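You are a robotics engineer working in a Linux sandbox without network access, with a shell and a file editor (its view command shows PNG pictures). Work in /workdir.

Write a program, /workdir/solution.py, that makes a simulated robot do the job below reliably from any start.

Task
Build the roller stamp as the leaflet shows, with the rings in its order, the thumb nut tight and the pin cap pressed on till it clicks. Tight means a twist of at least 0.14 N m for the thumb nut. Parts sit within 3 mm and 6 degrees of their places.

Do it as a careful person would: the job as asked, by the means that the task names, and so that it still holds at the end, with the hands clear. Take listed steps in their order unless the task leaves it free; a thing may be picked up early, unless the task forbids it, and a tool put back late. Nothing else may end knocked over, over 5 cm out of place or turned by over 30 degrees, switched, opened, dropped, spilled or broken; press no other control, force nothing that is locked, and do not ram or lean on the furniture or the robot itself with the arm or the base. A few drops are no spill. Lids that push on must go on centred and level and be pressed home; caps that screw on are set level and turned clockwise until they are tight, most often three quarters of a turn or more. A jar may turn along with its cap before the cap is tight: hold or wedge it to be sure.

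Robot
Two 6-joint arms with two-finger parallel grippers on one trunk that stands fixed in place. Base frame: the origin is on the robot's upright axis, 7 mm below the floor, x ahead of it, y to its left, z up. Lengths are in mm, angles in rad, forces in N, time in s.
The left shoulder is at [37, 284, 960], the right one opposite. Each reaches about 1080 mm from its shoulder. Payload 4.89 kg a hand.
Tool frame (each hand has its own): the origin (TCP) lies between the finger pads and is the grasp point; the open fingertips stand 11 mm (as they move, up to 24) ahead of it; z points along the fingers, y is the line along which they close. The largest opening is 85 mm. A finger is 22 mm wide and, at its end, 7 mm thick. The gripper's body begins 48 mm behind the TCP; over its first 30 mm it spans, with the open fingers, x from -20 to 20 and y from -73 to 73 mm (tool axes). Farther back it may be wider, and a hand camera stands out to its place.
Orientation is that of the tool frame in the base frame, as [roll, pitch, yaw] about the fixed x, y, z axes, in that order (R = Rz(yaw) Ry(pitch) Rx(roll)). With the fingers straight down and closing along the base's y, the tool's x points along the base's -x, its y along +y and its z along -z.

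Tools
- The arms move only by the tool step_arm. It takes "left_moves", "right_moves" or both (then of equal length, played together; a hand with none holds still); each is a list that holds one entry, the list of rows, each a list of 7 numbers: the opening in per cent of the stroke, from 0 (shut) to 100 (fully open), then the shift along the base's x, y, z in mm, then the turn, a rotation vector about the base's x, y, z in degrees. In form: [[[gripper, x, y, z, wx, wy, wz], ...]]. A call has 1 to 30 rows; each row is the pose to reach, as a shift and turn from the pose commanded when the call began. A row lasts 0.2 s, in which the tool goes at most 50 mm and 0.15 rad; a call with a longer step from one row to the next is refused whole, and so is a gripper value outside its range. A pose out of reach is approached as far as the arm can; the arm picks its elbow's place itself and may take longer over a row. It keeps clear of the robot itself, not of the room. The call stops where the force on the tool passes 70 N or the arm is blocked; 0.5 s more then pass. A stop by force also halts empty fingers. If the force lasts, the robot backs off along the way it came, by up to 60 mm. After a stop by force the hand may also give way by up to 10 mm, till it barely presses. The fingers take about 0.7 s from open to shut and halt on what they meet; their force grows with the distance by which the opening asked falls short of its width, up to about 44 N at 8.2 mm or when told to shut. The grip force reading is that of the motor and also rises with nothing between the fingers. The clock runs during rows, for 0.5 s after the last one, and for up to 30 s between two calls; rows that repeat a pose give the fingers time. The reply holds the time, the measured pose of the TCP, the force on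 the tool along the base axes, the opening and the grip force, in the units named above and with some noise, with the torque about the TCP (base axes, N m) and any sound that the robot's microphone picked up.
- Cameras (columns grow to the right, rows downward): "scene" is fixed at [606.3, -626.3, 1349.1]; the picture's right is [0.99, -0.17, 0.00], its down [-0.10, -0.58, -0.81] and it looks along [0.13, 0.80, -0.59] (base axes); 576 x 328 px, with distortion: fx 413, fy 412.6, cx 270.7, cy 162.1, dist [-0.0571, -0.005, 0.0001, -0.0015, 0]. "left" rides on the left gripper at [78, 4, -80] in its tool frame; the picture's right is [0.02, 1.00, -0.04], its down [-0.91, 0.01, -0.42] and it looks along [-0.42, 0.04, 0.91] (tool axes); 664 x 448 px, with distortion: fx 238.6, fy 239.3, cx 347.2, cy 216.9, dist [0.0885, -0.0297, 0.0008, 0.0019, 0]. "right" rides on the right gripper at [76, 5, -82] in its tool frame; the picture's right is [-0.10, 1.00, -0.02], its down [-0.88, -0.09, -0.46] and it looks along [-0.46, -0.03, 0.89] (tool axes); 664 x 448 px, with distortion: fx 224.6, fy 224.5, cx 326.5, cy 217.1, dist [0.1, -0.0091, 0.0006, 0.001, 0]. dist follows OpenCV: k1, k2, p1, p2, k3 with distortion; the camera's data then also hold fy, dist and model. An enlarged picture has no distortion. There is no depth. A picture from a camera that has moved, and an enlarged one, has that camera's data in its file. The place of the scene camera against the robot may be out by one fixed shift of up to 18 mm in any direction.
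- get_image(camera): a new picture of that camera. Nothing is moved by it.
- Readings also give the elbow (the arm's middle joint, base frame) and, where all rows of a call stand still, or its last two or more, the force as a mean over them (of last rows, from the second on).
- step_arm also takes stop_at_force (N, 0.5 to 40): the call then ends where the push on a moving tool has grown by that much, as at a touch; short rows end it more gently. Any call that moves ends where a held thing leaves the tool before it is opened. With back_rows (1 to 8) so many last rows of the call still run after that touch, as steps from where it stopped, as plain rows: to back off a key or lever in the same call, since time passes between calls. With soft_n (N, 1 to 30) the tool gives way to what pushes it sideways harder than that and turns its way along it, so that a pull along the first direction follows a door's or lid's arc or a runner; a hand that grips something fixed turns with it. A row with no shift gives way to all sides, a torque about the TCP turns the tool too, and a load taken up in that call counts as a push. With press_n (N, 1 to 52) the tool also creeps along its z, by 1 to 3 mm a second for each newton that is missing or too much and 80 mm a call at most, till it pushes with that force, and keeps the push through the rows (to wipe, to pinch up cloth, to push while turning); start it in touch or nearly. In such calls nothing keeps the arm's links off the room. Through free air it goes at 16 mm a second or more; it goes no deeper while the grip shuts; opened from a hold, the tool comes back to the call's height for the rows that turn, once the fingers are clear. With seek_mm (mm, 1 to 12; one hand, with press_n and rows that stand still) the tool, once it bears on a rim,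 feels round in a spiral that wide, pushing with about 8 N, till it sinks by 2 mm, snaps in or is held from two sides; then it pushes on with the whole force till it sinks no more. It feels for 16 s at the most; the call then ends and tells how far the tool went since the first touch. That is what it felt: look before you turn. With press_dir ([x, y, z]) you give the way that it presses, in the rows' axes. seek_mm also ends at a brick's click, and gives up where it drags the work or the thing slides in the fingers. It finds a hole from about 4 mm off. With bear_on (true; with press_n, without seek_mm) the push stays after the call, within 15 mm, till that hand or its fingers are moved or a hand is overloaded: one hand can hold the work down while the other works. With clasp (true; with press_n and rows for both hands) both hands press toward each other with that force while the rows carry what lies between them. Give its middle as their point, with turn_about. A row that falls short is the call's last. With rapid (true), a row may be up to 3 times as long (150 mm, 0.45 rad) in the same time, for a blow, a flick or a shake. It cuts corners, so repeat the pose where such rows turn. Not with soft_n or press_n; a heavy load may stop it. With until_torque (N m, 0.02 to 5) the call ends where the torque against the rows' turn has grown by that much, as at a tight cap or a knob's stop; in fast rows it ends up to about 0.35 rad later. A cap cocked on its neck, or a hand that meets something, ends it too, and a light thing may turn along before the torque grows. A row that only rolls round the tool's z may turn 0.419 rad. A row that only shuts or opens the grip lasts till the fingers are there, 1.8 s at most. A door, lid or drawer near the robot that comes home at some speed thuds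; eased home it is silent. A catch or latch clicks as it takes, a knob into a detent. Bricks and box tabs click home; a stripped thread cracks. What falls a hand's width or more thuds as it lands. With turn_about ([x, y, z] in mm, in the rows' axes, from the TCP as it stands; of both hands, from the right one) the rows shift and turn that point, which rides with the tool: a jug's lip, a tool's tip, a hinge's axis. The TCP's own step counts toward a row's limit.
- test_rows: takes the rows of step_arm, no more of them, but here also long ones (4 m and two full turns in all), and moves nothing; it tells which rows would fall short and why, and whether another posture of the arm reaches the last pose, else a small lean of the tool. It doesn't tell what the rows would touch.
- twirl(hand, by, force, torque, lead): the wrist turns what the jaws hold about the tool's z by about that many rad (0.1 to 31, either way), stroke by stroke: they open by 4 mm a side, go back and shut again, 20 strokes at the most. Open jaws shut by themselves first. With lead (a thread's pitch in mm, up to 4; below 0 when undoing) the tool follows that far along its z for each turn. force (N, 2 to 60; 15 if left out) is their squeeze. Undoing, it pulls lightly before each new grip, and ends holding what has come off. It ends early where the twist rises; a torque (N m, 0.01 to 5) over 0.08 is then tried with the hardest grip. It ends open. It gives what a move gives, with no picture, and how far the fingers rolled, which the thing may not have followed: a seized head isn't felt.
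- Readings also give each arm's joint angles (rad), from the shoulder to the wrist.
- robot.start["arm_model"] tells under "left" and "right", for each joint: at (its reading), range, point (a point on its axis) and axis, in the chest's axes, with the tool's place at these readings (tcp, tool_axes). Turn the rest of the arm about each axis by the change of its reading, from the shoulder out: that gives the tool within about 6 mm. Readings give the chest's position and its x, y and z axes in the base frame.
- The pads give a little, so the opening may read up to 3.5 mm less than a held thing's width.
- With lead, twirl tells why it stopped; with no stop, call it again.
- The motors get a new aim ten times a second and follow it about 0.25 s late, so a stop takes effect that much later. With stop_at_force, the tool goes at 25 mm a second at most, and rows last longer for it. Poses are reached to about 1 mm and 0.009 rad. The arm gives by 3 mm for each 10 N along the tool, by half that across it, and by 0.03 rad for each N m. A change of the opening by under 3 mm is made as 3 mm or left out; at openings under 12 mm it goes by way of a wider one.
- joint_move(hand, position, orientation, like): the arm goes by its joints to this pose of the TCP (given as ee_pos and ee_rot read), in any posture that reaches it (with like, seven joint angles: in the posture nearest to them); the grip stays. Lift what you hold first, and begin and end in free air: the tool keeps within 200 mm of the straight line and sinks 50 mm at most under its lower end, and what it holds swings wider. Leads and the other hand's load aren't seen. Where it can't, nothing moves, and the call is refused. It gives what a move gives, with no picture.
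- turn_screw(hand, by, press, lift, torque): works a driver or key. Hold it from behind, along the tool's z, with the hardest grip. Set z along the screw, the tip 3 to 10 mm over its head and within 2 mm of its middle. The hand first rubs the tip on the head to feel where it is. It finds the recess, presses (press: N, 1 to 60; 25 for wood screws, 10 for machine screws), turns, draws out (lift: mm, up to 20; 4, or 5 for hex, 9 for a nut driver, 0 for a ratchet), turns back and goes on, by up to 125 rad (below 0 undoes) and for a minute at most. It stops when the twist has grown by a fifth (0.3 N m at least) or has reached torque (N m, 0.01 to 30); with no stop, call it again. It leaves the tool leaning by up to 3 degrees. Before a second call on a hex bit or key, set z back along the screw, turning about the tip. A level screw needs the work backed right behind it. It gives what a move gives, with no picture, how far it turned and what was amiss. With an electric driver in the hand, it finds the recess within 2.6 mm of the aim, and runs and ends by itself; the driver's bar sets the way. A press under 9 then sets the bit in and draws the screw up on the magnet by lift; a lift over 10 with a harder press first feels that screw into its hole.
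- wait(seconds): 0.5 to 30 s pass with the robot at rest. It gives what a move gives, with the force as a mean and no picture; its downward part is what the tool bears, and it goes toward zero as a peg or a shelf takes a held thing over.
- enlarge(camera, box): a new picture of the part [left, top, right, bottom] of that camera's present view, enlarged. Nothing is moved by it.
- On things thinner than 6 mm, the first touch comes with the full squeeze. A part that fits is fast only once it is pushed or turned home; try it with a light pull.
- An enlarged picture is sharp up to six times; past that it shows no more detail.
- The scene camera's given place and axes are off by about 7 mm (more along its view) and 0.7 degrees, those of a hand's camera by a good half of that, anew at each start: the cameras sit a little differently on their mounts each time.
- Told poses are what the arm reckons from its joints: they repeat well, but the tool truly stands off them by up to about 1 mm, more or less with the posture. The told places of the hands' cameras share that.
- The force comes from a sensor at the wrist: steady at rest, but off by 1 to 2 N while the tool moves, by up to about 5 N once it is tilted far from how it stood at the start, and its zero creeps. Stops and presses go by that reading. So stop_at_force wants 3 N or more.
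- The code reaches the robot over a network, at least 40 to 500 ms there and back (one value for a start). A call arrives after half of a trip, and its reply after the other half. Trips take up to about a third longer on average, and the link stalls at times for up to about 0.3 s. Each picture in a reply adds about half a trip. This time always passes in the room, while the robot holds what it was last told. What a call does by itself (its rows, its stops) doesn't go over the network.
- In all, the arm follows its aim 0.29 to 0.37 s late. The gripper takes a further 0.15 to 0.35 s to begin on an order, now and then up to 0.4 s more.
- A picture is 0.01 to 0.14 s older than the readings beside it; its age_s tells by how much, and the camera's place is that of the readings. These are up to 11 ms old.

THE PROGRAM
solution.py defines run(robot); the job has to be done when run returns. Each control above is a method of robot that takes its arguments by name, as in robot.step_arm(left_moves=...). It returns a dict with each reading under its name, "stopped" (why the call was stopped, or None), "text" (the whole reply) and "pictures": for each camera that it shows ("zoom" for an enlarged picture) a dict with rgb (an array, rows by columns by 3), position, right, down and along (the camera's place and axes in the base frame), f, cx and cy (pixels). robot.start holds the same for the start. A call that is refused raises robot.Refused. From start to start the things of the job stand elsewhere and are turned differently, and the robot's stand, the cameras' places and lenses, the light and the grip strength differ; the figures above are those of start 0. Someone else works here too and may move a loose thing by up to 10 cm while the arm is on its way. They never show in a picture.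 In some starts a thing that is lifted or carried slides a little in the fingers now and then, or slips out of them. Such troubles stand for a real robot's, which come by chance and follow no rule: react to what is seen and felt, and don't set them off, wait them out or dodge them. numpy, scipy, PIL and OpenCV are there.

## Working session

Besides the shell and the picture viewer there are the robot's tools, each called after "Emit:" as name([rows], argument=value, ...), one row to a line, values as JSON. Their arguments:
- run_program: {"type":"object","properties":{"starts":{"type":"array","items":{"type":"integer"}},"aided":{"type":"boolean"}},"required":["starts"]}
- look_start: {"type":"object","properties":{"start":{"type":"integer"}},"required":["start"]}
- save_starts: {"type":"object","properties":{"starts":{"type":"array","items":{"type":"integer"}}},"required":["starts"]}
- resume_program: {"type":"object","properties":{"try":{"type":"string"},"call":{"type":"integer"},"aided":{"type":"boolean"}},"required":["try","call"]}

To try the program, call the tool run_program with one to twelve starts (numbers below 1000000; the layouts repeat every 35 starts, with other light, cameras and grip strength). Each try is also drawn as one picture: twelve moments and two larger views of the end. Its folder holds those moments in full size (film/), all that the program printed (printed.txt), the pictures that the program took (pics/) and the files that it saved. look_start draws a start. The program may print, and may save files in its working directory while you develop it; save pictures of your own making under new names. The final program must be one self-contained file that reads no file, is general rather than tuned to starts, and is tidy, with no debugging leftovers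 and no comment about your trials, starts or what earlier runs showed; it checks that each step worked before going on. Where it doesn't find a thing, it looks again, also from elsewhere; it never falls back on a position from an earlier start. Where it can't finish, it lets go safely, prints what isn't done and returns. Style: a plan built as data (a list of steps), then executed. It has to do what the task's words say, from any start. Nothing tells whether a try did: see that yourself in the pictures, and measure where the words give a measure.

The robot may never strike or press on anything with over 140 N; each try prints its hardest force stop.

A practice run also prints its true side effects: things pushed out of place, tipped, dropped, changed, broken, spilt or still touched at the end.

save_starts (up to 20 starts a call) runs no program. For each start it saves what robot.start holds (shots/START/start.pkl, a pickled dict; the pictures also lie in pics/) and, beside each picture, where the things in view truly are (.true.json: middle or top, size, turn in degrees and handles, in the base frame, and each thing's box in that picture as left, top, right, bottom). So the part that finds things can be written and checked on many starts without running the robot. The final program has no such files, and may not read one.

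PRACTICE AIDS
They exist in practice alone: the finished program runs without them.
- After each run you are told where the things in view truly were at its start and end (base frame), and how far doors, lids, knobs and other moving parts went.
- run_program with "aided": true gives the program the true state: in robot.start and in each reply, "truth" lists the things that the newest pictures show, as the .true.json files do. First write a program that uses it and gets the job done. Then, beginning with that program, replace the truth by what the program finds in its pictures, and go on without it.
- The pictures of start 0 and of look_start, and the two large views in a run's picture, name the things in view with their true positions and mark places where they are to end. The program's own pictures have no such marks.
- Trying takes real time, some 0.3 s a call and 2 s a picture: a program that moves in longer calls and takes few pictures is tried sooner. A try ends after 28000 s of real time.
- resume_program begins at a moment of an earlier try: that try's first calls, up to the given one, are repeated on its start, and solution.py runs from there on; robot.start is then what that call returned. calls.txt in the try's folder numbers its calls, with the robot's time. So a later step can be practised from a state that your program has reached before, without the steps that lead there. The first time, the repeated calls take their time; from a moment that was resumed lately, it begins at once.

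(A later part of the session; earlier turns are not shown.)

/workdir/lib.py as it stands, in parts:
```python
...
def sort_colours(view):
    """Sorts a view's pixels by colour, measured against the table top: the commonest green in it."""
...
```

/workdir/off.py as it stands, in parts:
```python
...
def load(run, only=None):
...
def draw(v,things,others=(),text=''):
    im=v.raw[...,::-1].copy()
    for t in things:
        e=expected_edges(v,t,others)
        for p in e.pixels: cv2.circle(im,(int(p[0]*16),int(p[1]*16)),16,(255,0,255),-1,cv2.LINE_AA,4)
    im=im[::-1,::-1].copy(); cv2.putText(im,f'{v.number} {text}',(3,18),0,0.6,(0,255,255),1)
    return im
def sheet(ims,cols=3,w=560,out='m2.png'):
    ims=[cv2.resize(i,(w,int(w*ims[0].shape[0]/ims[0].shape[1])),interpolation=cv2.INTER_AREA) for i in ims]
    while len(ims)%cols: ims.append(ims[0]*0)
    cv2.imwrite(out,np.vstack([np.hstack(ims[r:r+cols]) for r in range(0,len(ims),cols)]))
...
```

```bash
cd /workdir && cat dev/rec.py dev/collect2.py off.py truth.py t_surv.py mont.py; ls; ls runs
```

```text
# ---- dev only: records every View
import pickle, time
_count = [0]
_vinit = View.__init__
TAG = [""]
def _rec_init(self, picture, hand):
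    _vinit(self, picture, hand)
    _count[0] += 1
    self.number = _count[0]
    d = {k: v for k, v in picture.items() if k != "rgb"}
    d["png"] = cv2.imencode(".png", np.asarray(picture["rgb"], np.uint8))[1]
    pickle.dump(dict(picture=d, side=hand.side, mount=hand.mount, opening=hand.opening, correction=hand.correction, tag=TAG[0]),
                open("v%03d.pkl" % _count[0], "wb"))
View.__init__ = _rec_init

np.set_printoptions(suppress=True, precision=2, linewidth=200)
def log(*a):
    with open("log.txt", "a") as f: print("[v%d]" % _count[0], *[round(float(x), 3) if isinstance(x, (float, np.floating)) else x for x in a], file=f)
def desc(p):
    return f"{p[:3,3]} yaw {heading(p[:3,0]):.1f} tilt {p[:2,2]*57.3}"
def ball(c, r):
    return np.array(c) + r * np.vstack([np.eye(3), -np.eye(3)])

def run(robot):
    hands = [Hand(robot, s) for s in ("left", "right")]
    T = {t["name"]: t for t in robot.start["truth"]}
    zt = T["roller hub"]["foot_top_z"][0]
    park = lambda h: h.move(pose_of([560, 380 * h.sign, 1020], tool_axes()))
    for h in hands:
        h.move(pose_of([680, 200 * h.sign, 1040], tool_axes()))
    for h in hands:
        TAG[0] = "pads"; log(calibrate(h), h.correction[:3, 3], turn_vector(h.correction[:3, :3])); TAG[0] = "first"; h.look()
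    park(hands[1])
    for h in hands:
        TAG[0] = "survey"
        for x, y in [(660, 290), (820, 230), (730, 50)]:
            h.move(pose_of([x, y * h.sign, zt + 210], tool_axes())); h.look()
        TAG[0] = "leaflet"
        h.move(pose_of([760, 70 * h.sign, zt + 320], tool_axes(0, 48))); h.look()
        park(h)
    pickle.dump([robot.start["truth"], robot.get_image(camera="scene")["truth"]], open("truth.pkl", "wb"))
from lib import *
import lib, pickle, glob
np.set_printoptions(suppress=True, precision=2, linewidth=200)
KIND={'roller stamp handle':'handle','roller hub':'hub','blue bone ring':'blue ring','red heart ring':'red ring','yellow paw ring':'yellow ring','green dot ring':'green ring','side disc':'side disc','ink roller':'ink roller','thumb nut':'thumb nut','pin cap':'pin cap'}
TRUE={v:k for k,v in KIND.items()}
class H: pass
def load(run, only=None):
    hands={}; views=[]
    for f in sorted(glob.glob(run+'/v*.pkl')):
        n=int(f[-7:-4])
        d=pickle.load(open(f,'rb'))
        if only is not None and not only(n,d['tag']): continue
        h=hands.setdefault(d['side'],H()); h.mount=d['mount']; h.opening=d['opening']; h.correction=d['correction']; h.side=d['side']
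        d['picture']['rgb']=cv2.imdecode(d['picture']['png'],1)
        v=View(d['picture'],h); v.tag=d['tag']; v.number=n; v.raw=d['picture']['rgb']; views.append(v)
    try: T=[{t['name']:t for t in tr} for tr in pickle.load(open(run+'/truth.pkl','rb'))]
    except FileNotFoundError: T=None
    return views,hands,T
def draw(v,things,others=(),text=''):
    im=v.raw[...,::-1].copy()
    for t in things:
        e=expected_edges(v,t,others)
        for p in e.pixels: cv2.circle(im,(int(p[0]*16),int(p[1]*16)),16,(255,0,255),-1,cv2.LINE_AA,4)
    im=im[::-1,::-1].copy(); cv2.putText(im,f'{v.number} {text}',(3,18),0,0.6,(0,255,255),1)
    return im
def sheet(ims,cols=3,w=560,out='m2.png'):
    ims=[cv2.resize(i,(w,int(w*ims[0].shape[0]/ims[0].shape[1])),interpolation=cv2.INTER_AREA) for i in ims]
    while len(ims)%cols: ims.append(ims[0]*0)
    cv2.imwrite(out,np.vstack([np.hstack(ims[r:r+cols]) for r in range(0,len(ims),cols)]))
def true_thing(T,n,s=None):
    t=T[n]; s=s or T['roller stamp handle']['size'][0]/162.5
    p=np.array([*t['centre'][:2],t['foot_top_z'][0]]); R=spin(t['yaw'])
    if 'handle' in n: p=p+R[:,0]*30.7*s
    return Thing(KINDS[KIND[n]].shape,pose_of(p,R),s)
import json,glob,pickle
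def load(s):
    th={}
    for f in glob.glob(f'/workdir/shots/{s}/pics/*.true.json'):
        for t in json.load(open(f))['things']: th[t['name']]=t
    d=pickle.load(open(f'/workdir/shots/{s}/start.pkl','rb'))
    return d,th
from off import *
import sys,time
C={('2','left'):[1.67,2.42,9.95,0.17,0.07,-0.17],('2','right'):[-2.42,-2.98,2.43,-0.1,-0.01,-0.11],('24','left'):[4.61,-3.92,-4.,-0.32,-0.15,-0.04],('24','right'):[0.38,0.65,-9.29,-0.27,0.04,0.16]}
ims=[]
for run in sys.argv[1:]:
    allv,hands,T=load(run,lambda n,t:t in('survey','first')); t0=time.time()
    if '006' in run:
        for s,h in hands.items(): h.correction=nudged(np.eye(4),C[run.split('start')[1],s])
    for v in allv: sort_colours(v)
    views=[v for v in allv if v.tag=='survey']; first=[v for v in allv if v.tag=='first'] or views[2::3]
    zt=T[0]['roller hub']['foot_top_z'][0]; st=T[0]['roller stamp handle']['size'][0]/162.5
    z=rough_table_height(first)
    R=[spot_part(views,KINDS[c+' ring'],z,1.0,[],slack=(5,5,15,0,0,10,10)) for c in RING_COLOURS]
    print(run,'rough',round(z-zt,1),[(round(float(t.position[2]-zt),1),round(float(t.scale/st),3),round(float(s),2)) for t,s in R if t],round(time.time()-t0,1))
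    z=np.median([t.position[2] for t,s in R if t]); sc=np.median([t.scale for t,s in R if t]); found={}; out=[]
    for n,k in KINDS.items():
        t,s=spot_part(views,k,z,sc,list(found.values()))
        if t is None: out.append(n+' NONE'); continue
        found[n]=t; s2=spot_part(views,k,z,sc,list(found.values()))[1]
        out.append(f"{n.split()[0]} {s:.2f}/{s2:.2f} e{np.linalg.norm((t.position-true_thing(T[0],TRUE[n]).position)[:2]):.1f}")
    Hh,hull=clutter_heights(views,z,list(found.values()))
    print('   ',' | '.join(out),round(time.time()-t0,1))
    im=cv2.applyColorMap(np.clip(Hh*2,0,255).astype(np.uint8),cv2.COLORMAP_TURBO); im[(~hull)&(Hh==0)]=90
    for t in found.values(): im[cells_of(t.corners)]=255
    ims.append(im[::-1,::-1].copy())
sheet(ims,4,400)
import cv2, numpy as np, sys
# usage: mont.py out cols width [flip] files...
out,cols,w=sys.argv[1],int(sys.argv[2]),int(sys.argv[3]); fs=sys.argv[4:]
flip=fs[0]=='flip'
if flip: fs=fs[1:]
ims=[]
for f in fs:
    i=cv2.imread(f); h=int(w*448/664)
    i=cv2.resize(i,(w,h),interpolation=cv2.INTER_AREA if i.shape[1]>w else cv2.INTER_CUBIC)
    if flip: i=i[::-1,::-1].copy()
    cv2.putText(i,'/'.join(f.split('/')[-3::2])[:-4],(3,12),0,0.4,(0,255,255),1); ims.append(i)
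while len(ims)%cols: ims.append(ims[0]*0)
cv2.imwrite(out,np.vstack([np.hstack(ims[r:r+cols]) for r in range(0,len(ims),cols)]))
base0.py
build.sh
dev
lib.py
m1.png
m2.png
mont.py
off.py
pics
runs
shots
solution.py
src
start0
t_cal.py
t_col.py
t_dims.py
t_geom.py
t_geom2.py
t_kin.py
t_pad.py
t_surv.py
truth.py
002_start0
004_start0
005_start0
006_start2
006_start24
007_start2
007_start24
008_start24
009_start24
```

Emit:
run_program(starts=[1,5,8,13,17,21,29,33], aided=true)

```text
start 1: the program ran to its end; ended at 29 s after 28 calls; force stops 0; side effects: none; picture: runs/011_start1/film.png
truly, at the start (base frame, mm): roller stamp handle middle [890.0, 58.0, 787.0], turned -2.0 degrees; roller hub middle [929.0, -105.0, 773.0], turned 167.0 degrees; blue bone ring middle [779.0, -154.0, 754.0], turned 55.0 degrees; red heart ring middle [694.0, -82.0, 754.0], turned -94.0 degrees; yellow paw ring middle [763.0, 164.0, 754.0], turned 156.0 degrees; green dot ring middle [767.0, -86.0, 754.0], turned -173.0 degrees; side disc middle [877.0, -150.0, 752.0], turned 10.0 degrees; ink roller middle [664.0, 125.0, 774.0], turned -133.0 degrees; thumb nut middle [851.0, -75.0, 755.0], turned -172.0 degrees; pin cap middle [759.0, -7.0, 755.0], turned 43.0 degrees; battery lamp middle [746.0, 294.0, 784.0], turned -73.0 degrees; yellow baby t-shirt middle [883.0, -421.0, 771.0], its own corners (two of the hem, then the upper outer ends) [[858.0, -470.0, 750.0], [824.0, -411.0, 750.0], [851.0, -375.0, 749.0], [954.0, -495.0, 749.0]], the middle of its top edge [874.0, -392.0, 778.0], 28% lying open; light box lid middle [868.0, 267.0, 763.0], turned -100.0 degrees
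truly, at the end (base frame, mm): roller stamp handle middle [890.0, 58.0, 787.0], turned -2.0 degrees; roller hub middle [929.0, -105.0, 773.0], turned 167.0 degrees; blue bone ring middle [779.0, -154.0, 754.0], turned 55.0 degrees; red heart ring middle [694.0, -82.0, 754.0], turned -94.0 degrees; yellow paw ring middle [763.0, 164.0, 754.0], turned 156.0 degrees; green dot ring middle [767.0, -86.0, 754.0], turned -173.0 degrees; side disc middle [877.0, -150.0, 752.0], turned 10.0 degrees; thumb nut middle [851.0, -75.0, 755.0], turned -172.0 degrees; pin cap middle [759.0, -7.0, 755.0], turned 43.0 degrees; battery lamp middle [746.0, 294.0, 784.0], turned -73.0 degrees; light box case middle [803.0, 439.0, 795.0], turned -77.0 degrees; yellow baby t-shirt middle [883.0, -421.0, 771.0], its own corners (two of the hem, then the upper outer ends) [[858.0, -470.0, 750.0], [824.0, -411.0, 750.0], [851.0, -375.0, 749.0], [954.0, -495.0, 749.0]], the middle of its top edge [874.0, -392.0, 778.0], 28% lying open; light box lid middle [868.0, 267.0, 763.0], turned -100.0 degrees

start 5: the program ran to its end; ended at 36 s after 28 calls; force stops 0; side effects: none; picture: runs/011_start5/film.png
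truly, at the start (base frame, mm): roller stamp handle middle [753.0, -105.0, 772.0], turned -50.0 degrees; roller hub middle [656.0, 85.0, 759.0], turned 39.0 degrees; red heart ring middle [817.0, -356.0, 741.0], turned 83.0 degrees; blue bone ring middle [619.0, -61.0, 741.0], turned -138.0 degrees; yellow paw ring middle [594.0, 34.0, 741.0], turned 168.0 degrees; green dot ring middle [731.0, 28.0, 741.0], turned 22.0 degrees; side disc middle [646.0, -217.0, 739.0], turned -156.0 degrees; ink roller middle [832.0, -215.0, 759.0], turned 149.0 degrees; thumb nut middle [734.0, -256.0, 742.0], turned 62.0 degrees; pin cap middle [625.0, -279.0, 742.0], turned -137.0 degrees; battery lamp middle [674.0, 260.0, 772.0], turned -41.0 degrees; light box lid middle [807.0, 162.0, 751.0], turned -83.0 degrees; light box case middle [796.0, 332.0, 783.0], turned -90.0 degrees; yellow baby t-shirt middle [801.0, -535.0, 758.0], its own corners (two of the hem, then the upper outer ends) [[774.0, -582.0, 737.0], [743.0, -522.0, 737.0], [771.0, -487.0, 736.0], [868.0, -613.0, 736.0]], the middle of its top edge [793.0, -506.0, 765.0], 28% lying open
truly, at the end (base frame, mm): roller stamp handle middle [753.0, -105.0, 772.0], turned -50.0 degrees; roller hub middle [656.0, 85.0, 759.0], turned 39.0 degrees; red heart ring middle [817.0, -356.0, 741.0], turned 83.0 degrees; blue bone ring middle [619.0, -61.0, 741.0], turned -138.0 degrees; yellow paw ring middle [594.0, 34.0, 741.0], turned 168.0 degrees; green dot ring middle [731.0, 28.0, 741.0], turned 22.0 degrees; side disc middle [646.0, -217.0, 739.0], turned -156.0 degrees; ink roller middle [832.0, -215.0, 759.0], turned 149.0 degrees; thumb nut middle [734.0, -256.0, 742.0], turned 62.0 degrees; pin cap middle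 [625.0, -279.0, 742.0], turned -137.0 degrees; red kennel layer middle [683.0, 494.0, 782.0], turned -92.0 degrees; battery lamp middle [674.0, 260.0, 772.0], turned -41.0 degrees; green grass layer middle [712.0, 492.0, 782.0], turned -92.0 degrees; teal tree layer middle [742.0, 491.0, 782.0], turned -92.0 degrees; white diffuser middle [772.0, 490.0, 782.0], turned -92.0 degrees; light box case middle [796.0, 332.0, 783.0], turned -90.0 degrees

start 8: the program ran to its end; ended at 43 s after 28 calls; force stops 0; side effects: none; picture: runs/011_start8/film.png
truly, at the start (base frame, mm): roller stamp handle middle [857.0, 14.0, 777.0], turned -93.0 degrees; roller hub middle [768.0, -46.0, 764.0], turned 148.0 degrees; blue bone ring middle [671.0, 183.0, 746.0], turned 103.0 degrees; red heart ring middle [774.0, -179.0, 746.0], turned 126.0 degrees; yellow paw ring middle [736.0, -269.0, 746.0], turned -116.0 degrees; green dot ring middle [680.0, -11.0, 746.0], turned 158.0 degrees; side disc middle [853.0, -233.0, 744.0], turned 87.0 degrees; ink roller middle [873.0, -126.0, 765.0], turned 51.0 degrees; thumb nut middle [743.0, -112.0, 747.0], turned 42.0 degrees; pin cap middle [746.0, 47.0, 747.0], turned 67.0 degrees; battery lamp middle [740.0, 299.0, 775.0], turned -114.0 degrees; yellow baby t-shirt middle [819.0, -492.0, 763.0], its own corners (two of the hem, then the upper outer ends) [[790.0, -538.0, 742.0], [761.0, -478.0, 742.0], [791.0, -443.0, 741.0], [883.0, -572.0, 741.0]], the middle of its top edge [812.0, -463.0, 770.0], 28% lying open; light box case middle [878.0, 370.0, 786.0], turned -91.0 degrees; light box lid middle [878.0, 215.0, 755.0], turned -83.0 degrees; red kennel layer middle [736.0, 538.0, 785.0],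 turned -88.0 degrees; green grass layer middle [764.0, 539.0, 785.0], turned -88.0 degrees
truly, at the end (base frame, mm): roller stamp handle middle [857.0, 14.0, 777.0], turned -93.0 degrees; roller hub middle [768.0, -46.0, 764.0], turned 148.0 degrees; blue bone ring middle [671.0, 183.0, 746.0], turned 103.0 degrees; red heart ring middle [774.0, -179.0, 746.0], turned 126.0 degrees; yellow paw ring middle [736.0, -269.0, 746.0], turned -116.0 degrees; green dot ring middle [680.0, -11.0, 746.0], turned 158.0 degrees; side disc middle [853.0, -233.0, 744.0], turned 87.0 degrees; ink roller middle [873.0, -126.0, 765.0], turned 51.0 degrees; thumb nut middle [743.0, -112.0, 747.0], turned 42.0 degrees; pin cap middle [746.0, 47.0, 747.0], turned 67.0 degrees; battery lamp middle [740.0, 299.0, 775.0], turned -114.0 degrees; red kennel layer middle [736.0, 538.0, 785.0], turned -88.0 degrees; green grass layer middle [764.0, 539.0, 785.0], turned -88.0 degrees; teal tree layer middle [793.0, 540.0, 785.0], turned -88.0 degrees; yellow baby t-shirt middle [819.0, -492.0, 763.0], its own corners (two of the hem, then the upper outer ends) [[790.0, -538.0, 742.0], [761.0, -478.0, 742.0], [791.0, -443.0, 741.0], [883.0, -572.0, 741.0]], the middle of its top edge [812.0, -463.0, 770.0], 28% lying open; white diffuser middle [821.0, 541.0, 785.0], turned -88.0 degrees

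start 13: the program ran to its end; ended at 33 s after 28 calls; force stops 0; side effects: none; picture: runs/011_start13/film.png
truly, at the start (base frame, mm): roller stamp handle middle [865.0, 56.0, 778.0], turned 162.0 degrees; roller hub middle [865.0, -47.0, 764.0], turned 102.0 degrees; red heart ring middle [860.0, -230.0, 745.0], turned 18.0 degrees; blue bone ring middle [794.0, 242.0, 745.0], turned 27.0 degrees; yellow paw ring middle [720.0, 32.0, 745.0], turned -30.0 degrees; green dot ring middle [889.0, 218.0, 745.0], turned 61.0 degrees; side disc middle [743.0, -120.0, 743.0], turned 89.0 degrees; ink roller middle [794.0, 184.0, 765.0], turned 161.0 degrees; thumb nut middle [663.0, 121.0, 746.0], turned 133.0 degrees; pin cap middle [727.0, 196.0, 746.0], turned 57.0 degrees; yellow baby t-shirt middle [887.0, -359.0, 761.0], its own corners (two of the hem, then the upper outer ends) [[865.0, -410.0, 740.0], [828.0, -354.0, 740.0], [852.0, -315.0, 740.0], [962.0, -430.0, 740.0]], the middle of its top edge [876.0, -332.0, 769.0], 28% lying open; battery lamp middle [695.0, 409.0, 773.0], turned -38.0 degrees; light box lid middle [835.0, 346.0, 753.0], turned -90.0 degrees; light box case middle [804.0, 496.0, 784.0], turned -84.0 degrees; red kennel layer middle [611.0, 620.0, 783.0], turned -72.0 degrees
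truly, at the end (base frame, mm): roller stamp handle middle [865.0, 56.0, 778.0], turned 162.0 degrees; roller hub middle [865.0, -47.0, 764.0], turned 102.0 degrees; red heart ring middle [860.0, -230.0, 745.0], turned 18.0 degrees; blue bone ring middle [794.0, 242.0, 745.0], turned 27.0 degrees; yellow paw ring middle [720.0, 32.0, 745.0], turned -30.0 degrees; green dot ring middle [889.0, 218.0, 745.0], turned 61.0 degrees; side disc middle [743.0, -120.0, 743.0], turned 89.0 degrees; ink roller middle [794.0, 184.0, 765.0], turned 161.0 degrees; thumb nut middle [663.0, 121.0, 746.0], turned 133.0 degrees; pin cap middle [727.0, 196.0, 746.0], turned 57.0 degrees; battery lamp middle [695.0, 409.0, 773.0], turned -38.0 degrees; light box case middle [804.0, 496.0, 784.0], turned -84.0 degrees; teal tree layer middle [664.0, 638.0, 783.0], turned -72.0 degrees; white diffuser middle [691.0, 646.0, 783.0], turned -72.0 degrees; light box lid middle [835.0, 346.0, 753.0], turned -90.0 degrees; brown dog layer middle [717.0, 655.0, 783.0], turned -72.0 degrees

start 17: the program ran to its end; ended at 30 s after 28 calls; force stops 0; side effects: none; picture: runs/011_start17/film.png
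truly, at the start (base frame, mm): roller stamp handle middle [770.0, -64.0, 784.0], turned -106.0 degrees; roller hub middle [726.0, 127.0, 769.0], turned 155.0 degrees; blue bone ring middle [700.0, 16.0, 749.0], turned -31.0 degrees; red heart ring middle [806.0, -214.0, 749.0], turned 47.0 degrees; yellow paw ring middle [725.0, -316.0, 749.0], turned -135.0 degrees; green dot ring middle [847.0, -380.0, 749.0], turned -112.0 degrees; side disc middle [693.0, -234.0, 748.0], turned -157.0 degrees; ink roller middle [633.0, -128.0, 770.0], turned -140.0 degrees; thumb nut middle [918.0, -236.0, 751.0], turned -139.0 degrees; pin cap middle [929.0, -39.0, 751.0], turned -56.0 degrees; battery lamp middle [663.0, 186.0, 781.0], turned -72.0 degrees; yellow baby t-shirt middle [796.0, -532.0, 766.0], its own corners (two of the hem, then the upper outer ends) [[766.0, -578.0, 745.0], [740.0, -516.0, 745.0], [771.0, -483.0, 744.0], [858.0, -615.0, 744.0]], the middle of its top edge [791.0, -503.0, 773.0], 28% lying open
truly, at the end (base frame, mm): roller stamp handle middle [770.0, -64.0, 784.0], turned -106.0 degrees; roller hub middle [726.0, 127.0, 769.0], turned 155.0 degrees; blue bone ring middle [700.0, 16.0, 749.0], turned -31.0 degrees; red heart ring middle [806.0, -214.0, 749.0], turned 47.0 degrees; yellow paw ring middle [725.0, -316.0, 749.0], turned -135.0 degrees; green dot ring middle [847.0, -380.0, 749.0], turned -112.0 degrees; side disc middle [693.0, -234.0, 748.0], turned -157.0 degrees; ink roller middle [633.0, -128.0, 770.0], turned -140.0 degrees; thumb nut middle [918.0, -236.0, 751.0], turned -139.0 degrees; pin cap middle [929.0, -39.0, 751.0], turned -56.0 degrees; yellow baby t-shirt middle [796.0, -532.0, 766.0], its own corners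 (two of the hem, then the upper outer ends) [[766.0, -578.0, 745.0], [740.0, -516.0, 745.0], [771.0, -483.0, 744.0], [858.0, -615.0, 744.0]], the middle of its top edge [791.0, -503.0, 773.0], 28% lying open; light box case middle [857.0, 332.0, 792.0], turned -94.0 degrees; brown dog layer middle [856.0, 496.0, 791.0], turned -96.0 degrees; panel rack middle [841.0, 497.0, 754.0], turned -96.0 degrees; clear pane middle [886.0, 492.0, 791.0], turned -96.0 degrees; yellow fence layer middle [917.0, 489.0, 791.0], turned -96.0 degrees

start 21: the program ran to its end; ended at 32 s after 28 calls; force stops 0; side effects: none; picture: runs/011_start21/film.png
truly, at the start (base frame, mm): roller stamp handle middle [707.0, 272.0, 786.0], turned -76.0 degrees; roller hub middle [940.0, 259.0, 773.0], turned 171.0 degrees; green dot ring middle [832.0, 209.0, 755.0], turned 51.0 degrees; red heart ring middle [781.0, -59.0, 755.0], turned 152.0 degrees; yellow paw ring middle [959.0, 137.0, 755.0], turned 134.0 degrees; blue bone ring middle [861.0, -127.0, 755.0], turned 30.0 degrees; side disc middle [833.0, 104.0, 754.0], turned -136.0 degrees; ink roller middle [912.0, 111.0, 774.0], turned -175.0 degrees; thumb nut middle [765.0, 17.0, 757.0], turned -50.0 degrees; pin cap middle [839.0, 19.0, 757.0], turned -105.0 degrees; battery lamp middle [691.0, 418.0, 785.0], turned -78.0 degrees; red kennel layer middle [675.0, 662.0, 794.0], turned -71.0 degrees; green grass layer middle [702.0, 671.0, 794.0], turned -71.0 degrees; light box lid middle [847.0, 342.0, 764.0], turned -71.0 degrees; teal tree layer middle [728.0, 681.0, 794.0], turned -71.0 degrees; light box case middle [876.0, 533.0, 795.0], turned -84.0 degrees
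truly, at the end (base frame, mm): roller stamp handle middle [707.0, 272.0, 786.0], turned -76.0 degrees; roller hub middle [940.0, 259.0, 773.0], turned 171.0 degrees; green dot ring middle [832.0, 209.0, 755.0], turned 51.0 degrees; red heart ring middle [781.0, -59.0, 755.0], turned 152.0 degrees; yellow paw ring middle [959.0, 137.0, 755.0], turned 134.0 degrees; blue bone ring middle [861.0, -127.0, 755.0], turned 30.0 degrees; side disc middle [833.0, 104.0, 754.0], turned -136.0 degrees; ink roller middle [912.0, 111.0, 774.0], turned -175.0 degrees; thumb nut middle [765.0, 17.0, 757.0], turned -50.0 degrees; pin cap middle [839.0, 19.0, 757.0], turned -105.0 degrees; battery lamp middle [691.0, 418.0, 785.0], turned -78.0 degrees; red kennel layer middle [675.0, 662.0, 794.0], turned -71.0 degrees; light box lid middle [847.0, 342.0, 764.0], turned -71.0 degrees; green grass layer middle [702.0, 671.0, 794.0], turned -71.0 degrees; yellow baby t-shirt middle [876.0, -326.0, 772.0], its own corners (two of the hem, then the upper outer ends) [[852.0, -375.0, 752.0], [818.0, -317.0, 752.0], [844.0, -280.0, 751.0], [948.0, -401.0, 751.0]], the middle of its top edge [867.0, -298.0, 780.0], 28% lying open; teal tree layer middle [728.0, 681.0, 794.0], turned -71.0 degrees

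start 29: the program ran to its end; ended at 32 s after 28 calls; force stops 0; side effects: none; picture: runs/011_start29/film.png
truly, at the start (base frame, mm): roller stamp handle middle [835.0, 48.0, 771.0], turned 173.0 degrees; roller hub middle [794.0, -42.0, 757.0], turned 158.0 degrees; blue bone ring middle [881.0, 183.0, 737.0], turned -169.0 degrees; red heart ring middle [705.0, 98.0, 737.0], turned 80.0 degrees; yellow paw ring middle [770.0, -120.0, 737.0], turned 8.0 degrees; green dot ring middle [799.0, 180.0, 737.0], turned -120.0 degrees; side disc middle [682.0, -158.0, 736.0], turned -20.0 degrees; ink roller middle [625.0, 4.0, 758.0], turned -93.0 degrees; thumb nut middle [848.0, -99.0, 739.0], turned -151.0 degrees; pin cap middle [644.0, 182.0, 739.0], turned -59.0 degrees; yellow baby t-shirt middle [811.0, -401.0, 754.0], its own corners (two of the hem, then the upper outer ends) [[784.0, -448.0, 733.0], [753.0, -388.0, 733.0], [782.0, -353.0, 732.0], [878.0, -479.0, 732.0]], the middle of its top edge [803.0, -372.0, 761.0], 28% lying open; battery lamp middle [676.0, 275.0, 767.0], turned -23.0 degrees; light box lid middle [811.0, 303.0, 746.0], turned -105.0 degrees
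truly, at the end (base frame, mm): roller stamp handle middle [835.0, 48.0, 771.0], turned 173.0 degrees; roller hub middle [794.0, -42.0, 757.0], turned 158.0 degrees; blue bone ring middle [881.0, 183.0, 737.0], turned -169.0 degrees; red heart ring middle [705.0, 98.0, 737.0], turned 80.0 degrees; yellow paw ring middle [770.0, -120.0, 737.0], turned 8.0 degrees; green dot ring middle [799.0, 180.0, 737.0], turned -120.0 degrees; side disc middle [682.0, -158.0, 736.0], turned -20.0 degrees; ink roller middle [625.0, 4.0, 758.0], turned -93.0 degrees; thumb nut middle [848.0, -99.0, 739.0], turned -151.0 degrees; battery lamp middle [676.0, 275.0, 767.0], turned -23.0 degrees; yellow baby t-shirt middle [811.0, -401.0, 754.0], its own corners (two of the hem, then the upper outer ends) [[784.0, -448.0, 733.0], [753.0, -388.0, 733.0], [782.0, -353.0, 732.0], [878.0, -479.0, 732.0]], the middle of its top edge [803.0, -372.0, 761.0], 28% lying open; light box case middle [807.0, 466.0, 777.0], turned -90.0 degrees; light box lid middle [811.0, 303.0, 746.0], turned -105.0 degrees

start 33: the program ran to its end; ended at 35 s after 28 calls; force stops 0; side effects: none; picture: runs/011_start33/film.png
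truly, at the start (base frame, mm): roller stamp handle middle [751.0, -43.0, 778.0], turned 106.0 degrees; roller hub middle [799.0, 137.0, 765.0], turned -74.0 degrees; blue bone ring middle [741.0, -309.0, 746.0], turned -27.0 degrees; green dot ring middle [894.0, 80.0, 746.0], turned -14.0 degrees; yellow paw ring middle [794.0, -163.0, 746.0], turned -106.0 degrees; red heart ring middle [983.0, 107.0, 746.0], turned 83.0 degrees; side disc middle [737.0, 162.0, 744.0], turned -92.0 degrees; ink roller middle [883.0, -210.0, 766.0], turned 124.0 degrees; thumb nut middle [929.0, -5.0, 747.0], turned 11.0 degrees; pin cap middle [837.0, 2.0, 747.0], turned 56.0 degrees; battery lamp middle [802.0, 219.0, 777.0], turned -49.0 degrees; yellow baby t-shirt middle [840.0, -484.0, 763.0], its own corners (two of the hem, then the upper outer ends) [[808.0, -529.0, 742.0], [784.0, -466.0, 742.0], [816.0, -434.0, 741.0], [899.0, -569.0, 741.0]], the middle of its top edge [836.0, -455.0, 770.0], 28% lying open
truly, at the end (base frame, mm): roller stamp handle middle [751.0, -43.0, 778.0], turned 106.0 degrees; roller hub middle [799.0, 137.0, 765.0], turned -74.0 degrees; blue bone ring middle [741.0, -309.0, 746.0], turned -27.0 degrees; green dot ring middle [894.0, 80.0, 746.0], turned -14.0 degrees; yellow paw ring middle [794.0, -163.0, 746.0], turned -106.0 degrees; red heart ring middle [983.0, 107.0, 746.0], turned 83.0 degrees; side disc middle [737.0, 162.0, 744.0], turned -92.0 degrees; ink roller middle [883.0, -210.0, 766.0], turned 124.0 degrees; thumb nut middle [929.0, -5.0, 747.0], turned 11.0 degrees; pin cap middle [837.0, 2.0, 747.0], turned 56.0 degrees; battery lamp middle [802.0, 219.0, 777.0], turned -49.0 degrees; yellow baby t-shirt middle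 [840.0, -484.0, 763.0], its own corners (two of the hem, then the upper outer ends) [[808.0, -529.0, 742.0], [784.0, -466.0, 742.0], [816.0, -434.0, 741.0], [899.0, -569.0, 741.0]], the middle of its top edge [836.0, -455.0, 770.0], 28% lying open; green grass layer middle [839.0, 537.0, 787.0], turned -86.0 degrees; teal tree layer middle [869.0, 539.0, 787.0], turned -86.0 degrees; white diffuser middle [898.0, 541.0, 787.0], turned -86.0 degrees; light box case middle [929.0, 378.0, 788.0], turned -96.0 degrees
```

View /workdir/start0/pics/000_scene.png

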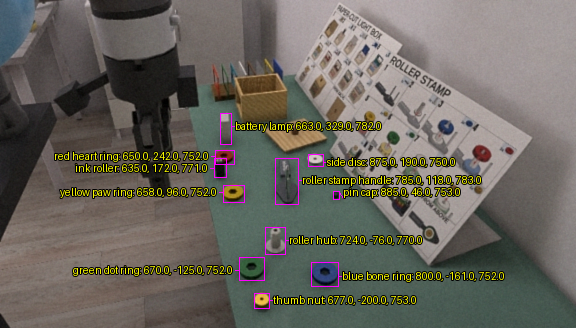

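```bash
cd /workdir && cat runs/011_*/log.txt && python t_surv.py runs/011_*
```

```text
[v2] 0.997 [-0.59  0.75 -2.49] [-0.47  0.1  -0.42]
[v5] 0.991 [-1.51  1.84  3.41] [ 0.12 -0.4   0.19]
[v2] 0.959 [-4.74 -0.57  2.16] [ 0.23 -0.11 -0.18]
[v5] 0.995 [ 3.88 -0.44 -3.99] [ 0.16  0.12 -0.09]
[v2] 0.989 [ 1.28 -2.19  5.92] [-0.13  0.13  0.35]
[v5] 0.998 [-0.9  -0.89 -3.5 ] [0.18 0.13 0.34]
[v2] 0.998 [ 3.72 -2.04 -2.27] [ 0.38  0.16 -0.05]
[v5] 0.985 [ 2.95  1.36 -2.08] [-0.32 -0.57 -0.19]
[v2] 0.995 [ 5.3  -0.65  0.4 ] [-0.31  0.25 -0.43]
[v5] 0.992 [-1.18 -2.37  2.18] [-0.06 -0.41  0.46]
[v2] 0.991 [ 1.16 -0.87 -1.82] [-0.33  0.15  0.33]
[v5] 0.999 [ -3.89  -5.69 -10.62] [-0.07 -0.11  0.36]
[v2] 0.994 [3.92 1.77 4.1 ] [-0.23  0.04 -0.14]
[v5] 0.989 [-3.59 -0.01 -3.57] [-0.01 -0.2  -0.18]
[v2] 0.985 [-2.32  0.45 -1.43] [-0.14 -0.08  0.37]
[v5] 0.991 [-1.44  0.73  4.16] [-0.17  0.08 -0.07]
runs/011_start1 rough 2.4 [(0.8, 0.999, 0.88), (0.8, 0.995, 0.85), (0.5, 0.999, 0.85), (0.7, 0.997, 0.87)] 3.6
    handle 0.13/0.12 e37.9 | red 0.88/0.00 e1.0 | blue 0.86/0.00 e1.2 | yellow 0.85/0.06 e0.5 | green 0.87/0.00 e1.3 | hub 0.79/0.26 e0.7 | side 0.80/0.23 e1.1 | ink 0.64/0.10 e0.9 | thumb 0.74/0.11 e1.1 | pin 0.55/0.22 e0.9 28.0
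runs/011_start13 rough 0.4 [(0.8, 0.991, 0.88), (0.2, 0.993, 0.82), (0.2, 0.999, 0.84), (0.4, 0.986, 0.85)] 5.8
    handle 0.51/0.17 e0.8 | red 0.88/0.00 e0.1 | blue 0.82/0.00 e0.3 | yellow 0.84/0.24 e0.1 | green 0.85/0.00 e0.4 | hub 0.82/0.30 e0.8 | side 0.78/0.18 e0.6 | ink 0.52/0.19 e0.3 | thumb 0.76/0.27 e0.4 | pin 0.48/0.26 e0.5 36.1
runs/011_start17 rough 3.9 [(0.8, 0.995, 0.86), (0.9, 0.995, 0.83), (1.2, 0.998, 0.79), (1.5, 0.991, 0.88)] 4.0
    handle 0.56/0.15 e0.5 | red 0.86/0.00 e0.3 | blue 0.83/0.00 e0.3 | yellow 0.79/0.05 e1.1 | green 0.88/0.00 e0.8 | hub 0.77/0.28 e0.6 | side 0.76/0.23 e0.8 | ink 0.39/0.19 e2.1 | thumb 0.75/0.00 e0.8 | pin 0.49/0.29 e0.9 39.7
runs/011_start21 rough 2.5 [(0.5, 0.999, 0.91), (0.5, 0.999, 0.91), (0.7, 0.995, 0.78), (0.6, 0.996, 0.87)] 3.4
    handle 0.52/0.13 e0.1 | red 0.91/0.00 e0.6 | blue 0.92/0.00 e0.3 | yellow 0.79/0.07 e0.3 | green 0.88/0.00 e0.8 | hub 0.25/0.17 e188.4 | side 0.21/0.12 e352.9 | ink 0.56/0.19 e0.6 | thumb 0.76/0.07 e0.1 | pin 0.50/0.23 e0.8 24.1
runs/011_start29 rough 2.3 [(1.5, 0.994, 0.76), (2.7, 0.988, 0.82), (1.5, 0.999, 0.76), (2.1, 0.981, 0.82)] 4.3
    handle 0.13/0.08 e16.1 | red 0.77/0.00 e0.6 | blue 0.82/0.00 e1.8 | yellow 0.77/0.22 e0.4 | green 0.83/0.00 e1.5 | hub 0.77/0.26 e0.6 | side 0.70/0.22 e0.4 | ink 0.62/0.08 e0.7 | thumb 0.70/0.20 e1.2 | pin 0.57/0.23 e0.5 26.3
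runs/011_start33 rough 1.0 [(0.3, 0.991, 0.85), (0.9, 0.996, 0.83), (0.7, 0.996, 0.8), (0.4, 0.995, 0.83)] 4.4
    handle 0.54/0.17 e0.5 | red 0.85/0.18 e1.4 | blue 0.83/0.00 e1.1 | yellow 0.80/0.07 e0.4 | green 0.83/0.11 e1.3 | hub 0.64/0.30 e1.2 | side 0.72/0.21 e1.0 | ink 0.53/0.29 e0.3 | thumb 0.78/0.00 e0.8 | pin 0.39/0.34 e0.4 35.7
runs/011_start5 rough -2.1 [(1.0, 0.994, 0.84), (0.4, 0.999, 0.62), (0.4, 1.003, 0.59), (0.8, 0.997, 0.74)] 5.6
    handle 0.45/0.18 e0.4 | red 0.83/0.00 e1.1 | blue 0.63/0.11 e0.3 | yellow 0.59/0.18 e0.4 | green 0.74/0.00 e0.1 | hub 0.58/0.31 e1.7 | side 0.63/0.17 e0.5 | ink 0.46/0.19 e0.3 | thumb 0.66/0.14 e0.5 | pin 0.64/0.22 e1.3 48.0
runs/011_start8 rough -0.5 [(0.8, 0.995, 0.85), (0.1, 0.999, 0.81), (0.7, 1.002, 0.84), (0.3, 0.996, 0.89)] 3.6
    handle 0.59/0.14 e1.3 | red 0.84/0.00 e1.5 | blue 0.81/0.00 e0.7 | yellow 0.85/0.08 e1.3 | green 0.89/0.00 e0.5 | hub 0.80/0.24 e0.8 | side 0.70/0.23 e0.6 | ink 0.53/0.12 e1.0 | thumb 0.80/0.00 e1.3 | pin 0.41/0.21 e0.5 35.5
```

View /workdir/m2.png

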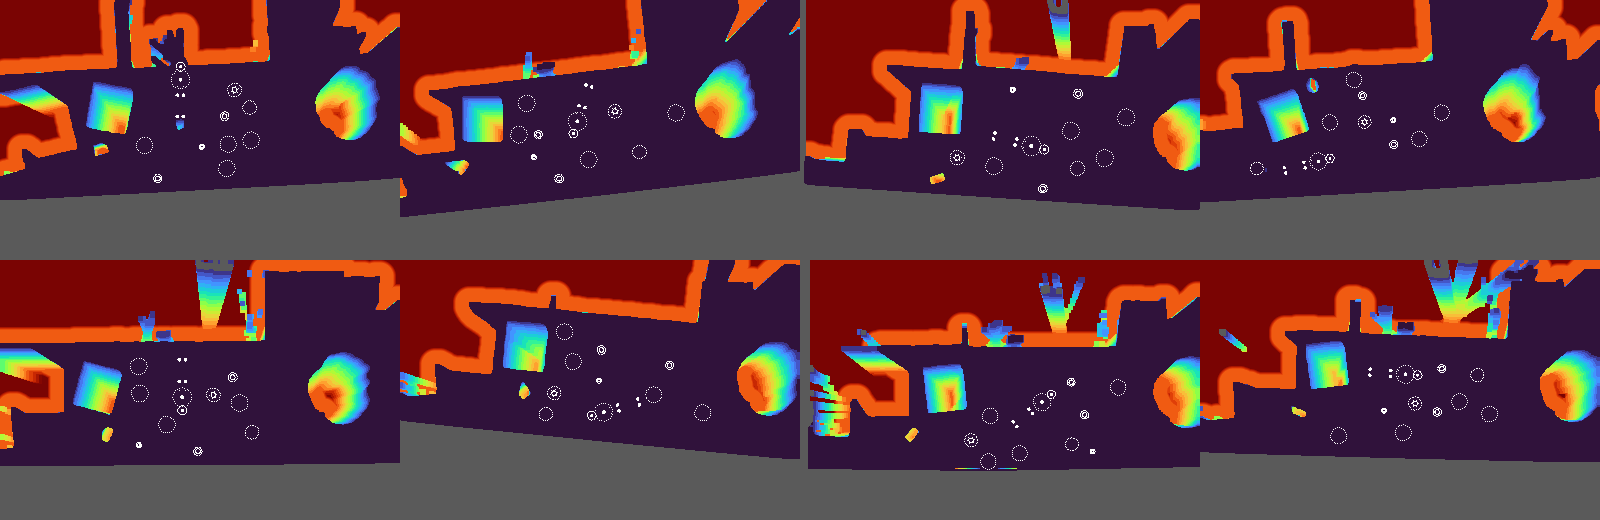

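```bash
cd /workdir && cat > t_col2.py <<'EOF'
from off import *
import sys
PAL={'table':(60,90,60),'red':(0,0,255),'blue':(255,0,0),'yellow':(0,255,255),'green':(0,255,0),'dark':(160,0,160),'white':(255,255,255)}
ims=[]
for arg in sys.argv[1:]:
    run,ns=arg.split(':'); ns=list(map(int,ns.split(',')))
    allv,hands,T=load(run,lambda n,t:n in ns)
    for v in allv:
        sort_colours(v); im=np.zeros_like(v.raw)
        for k,c in PAL.items(): im[v.colours[k]]=c
        ims+= [draw(v,[]), im[::-1,::-1]]
sheet(ims,4,480)
EOF
python t_col2.py runs/011_start1:8,9 runs/011_start29:8,13 runs/011_start21:7,8
```

```text
(no output)
```

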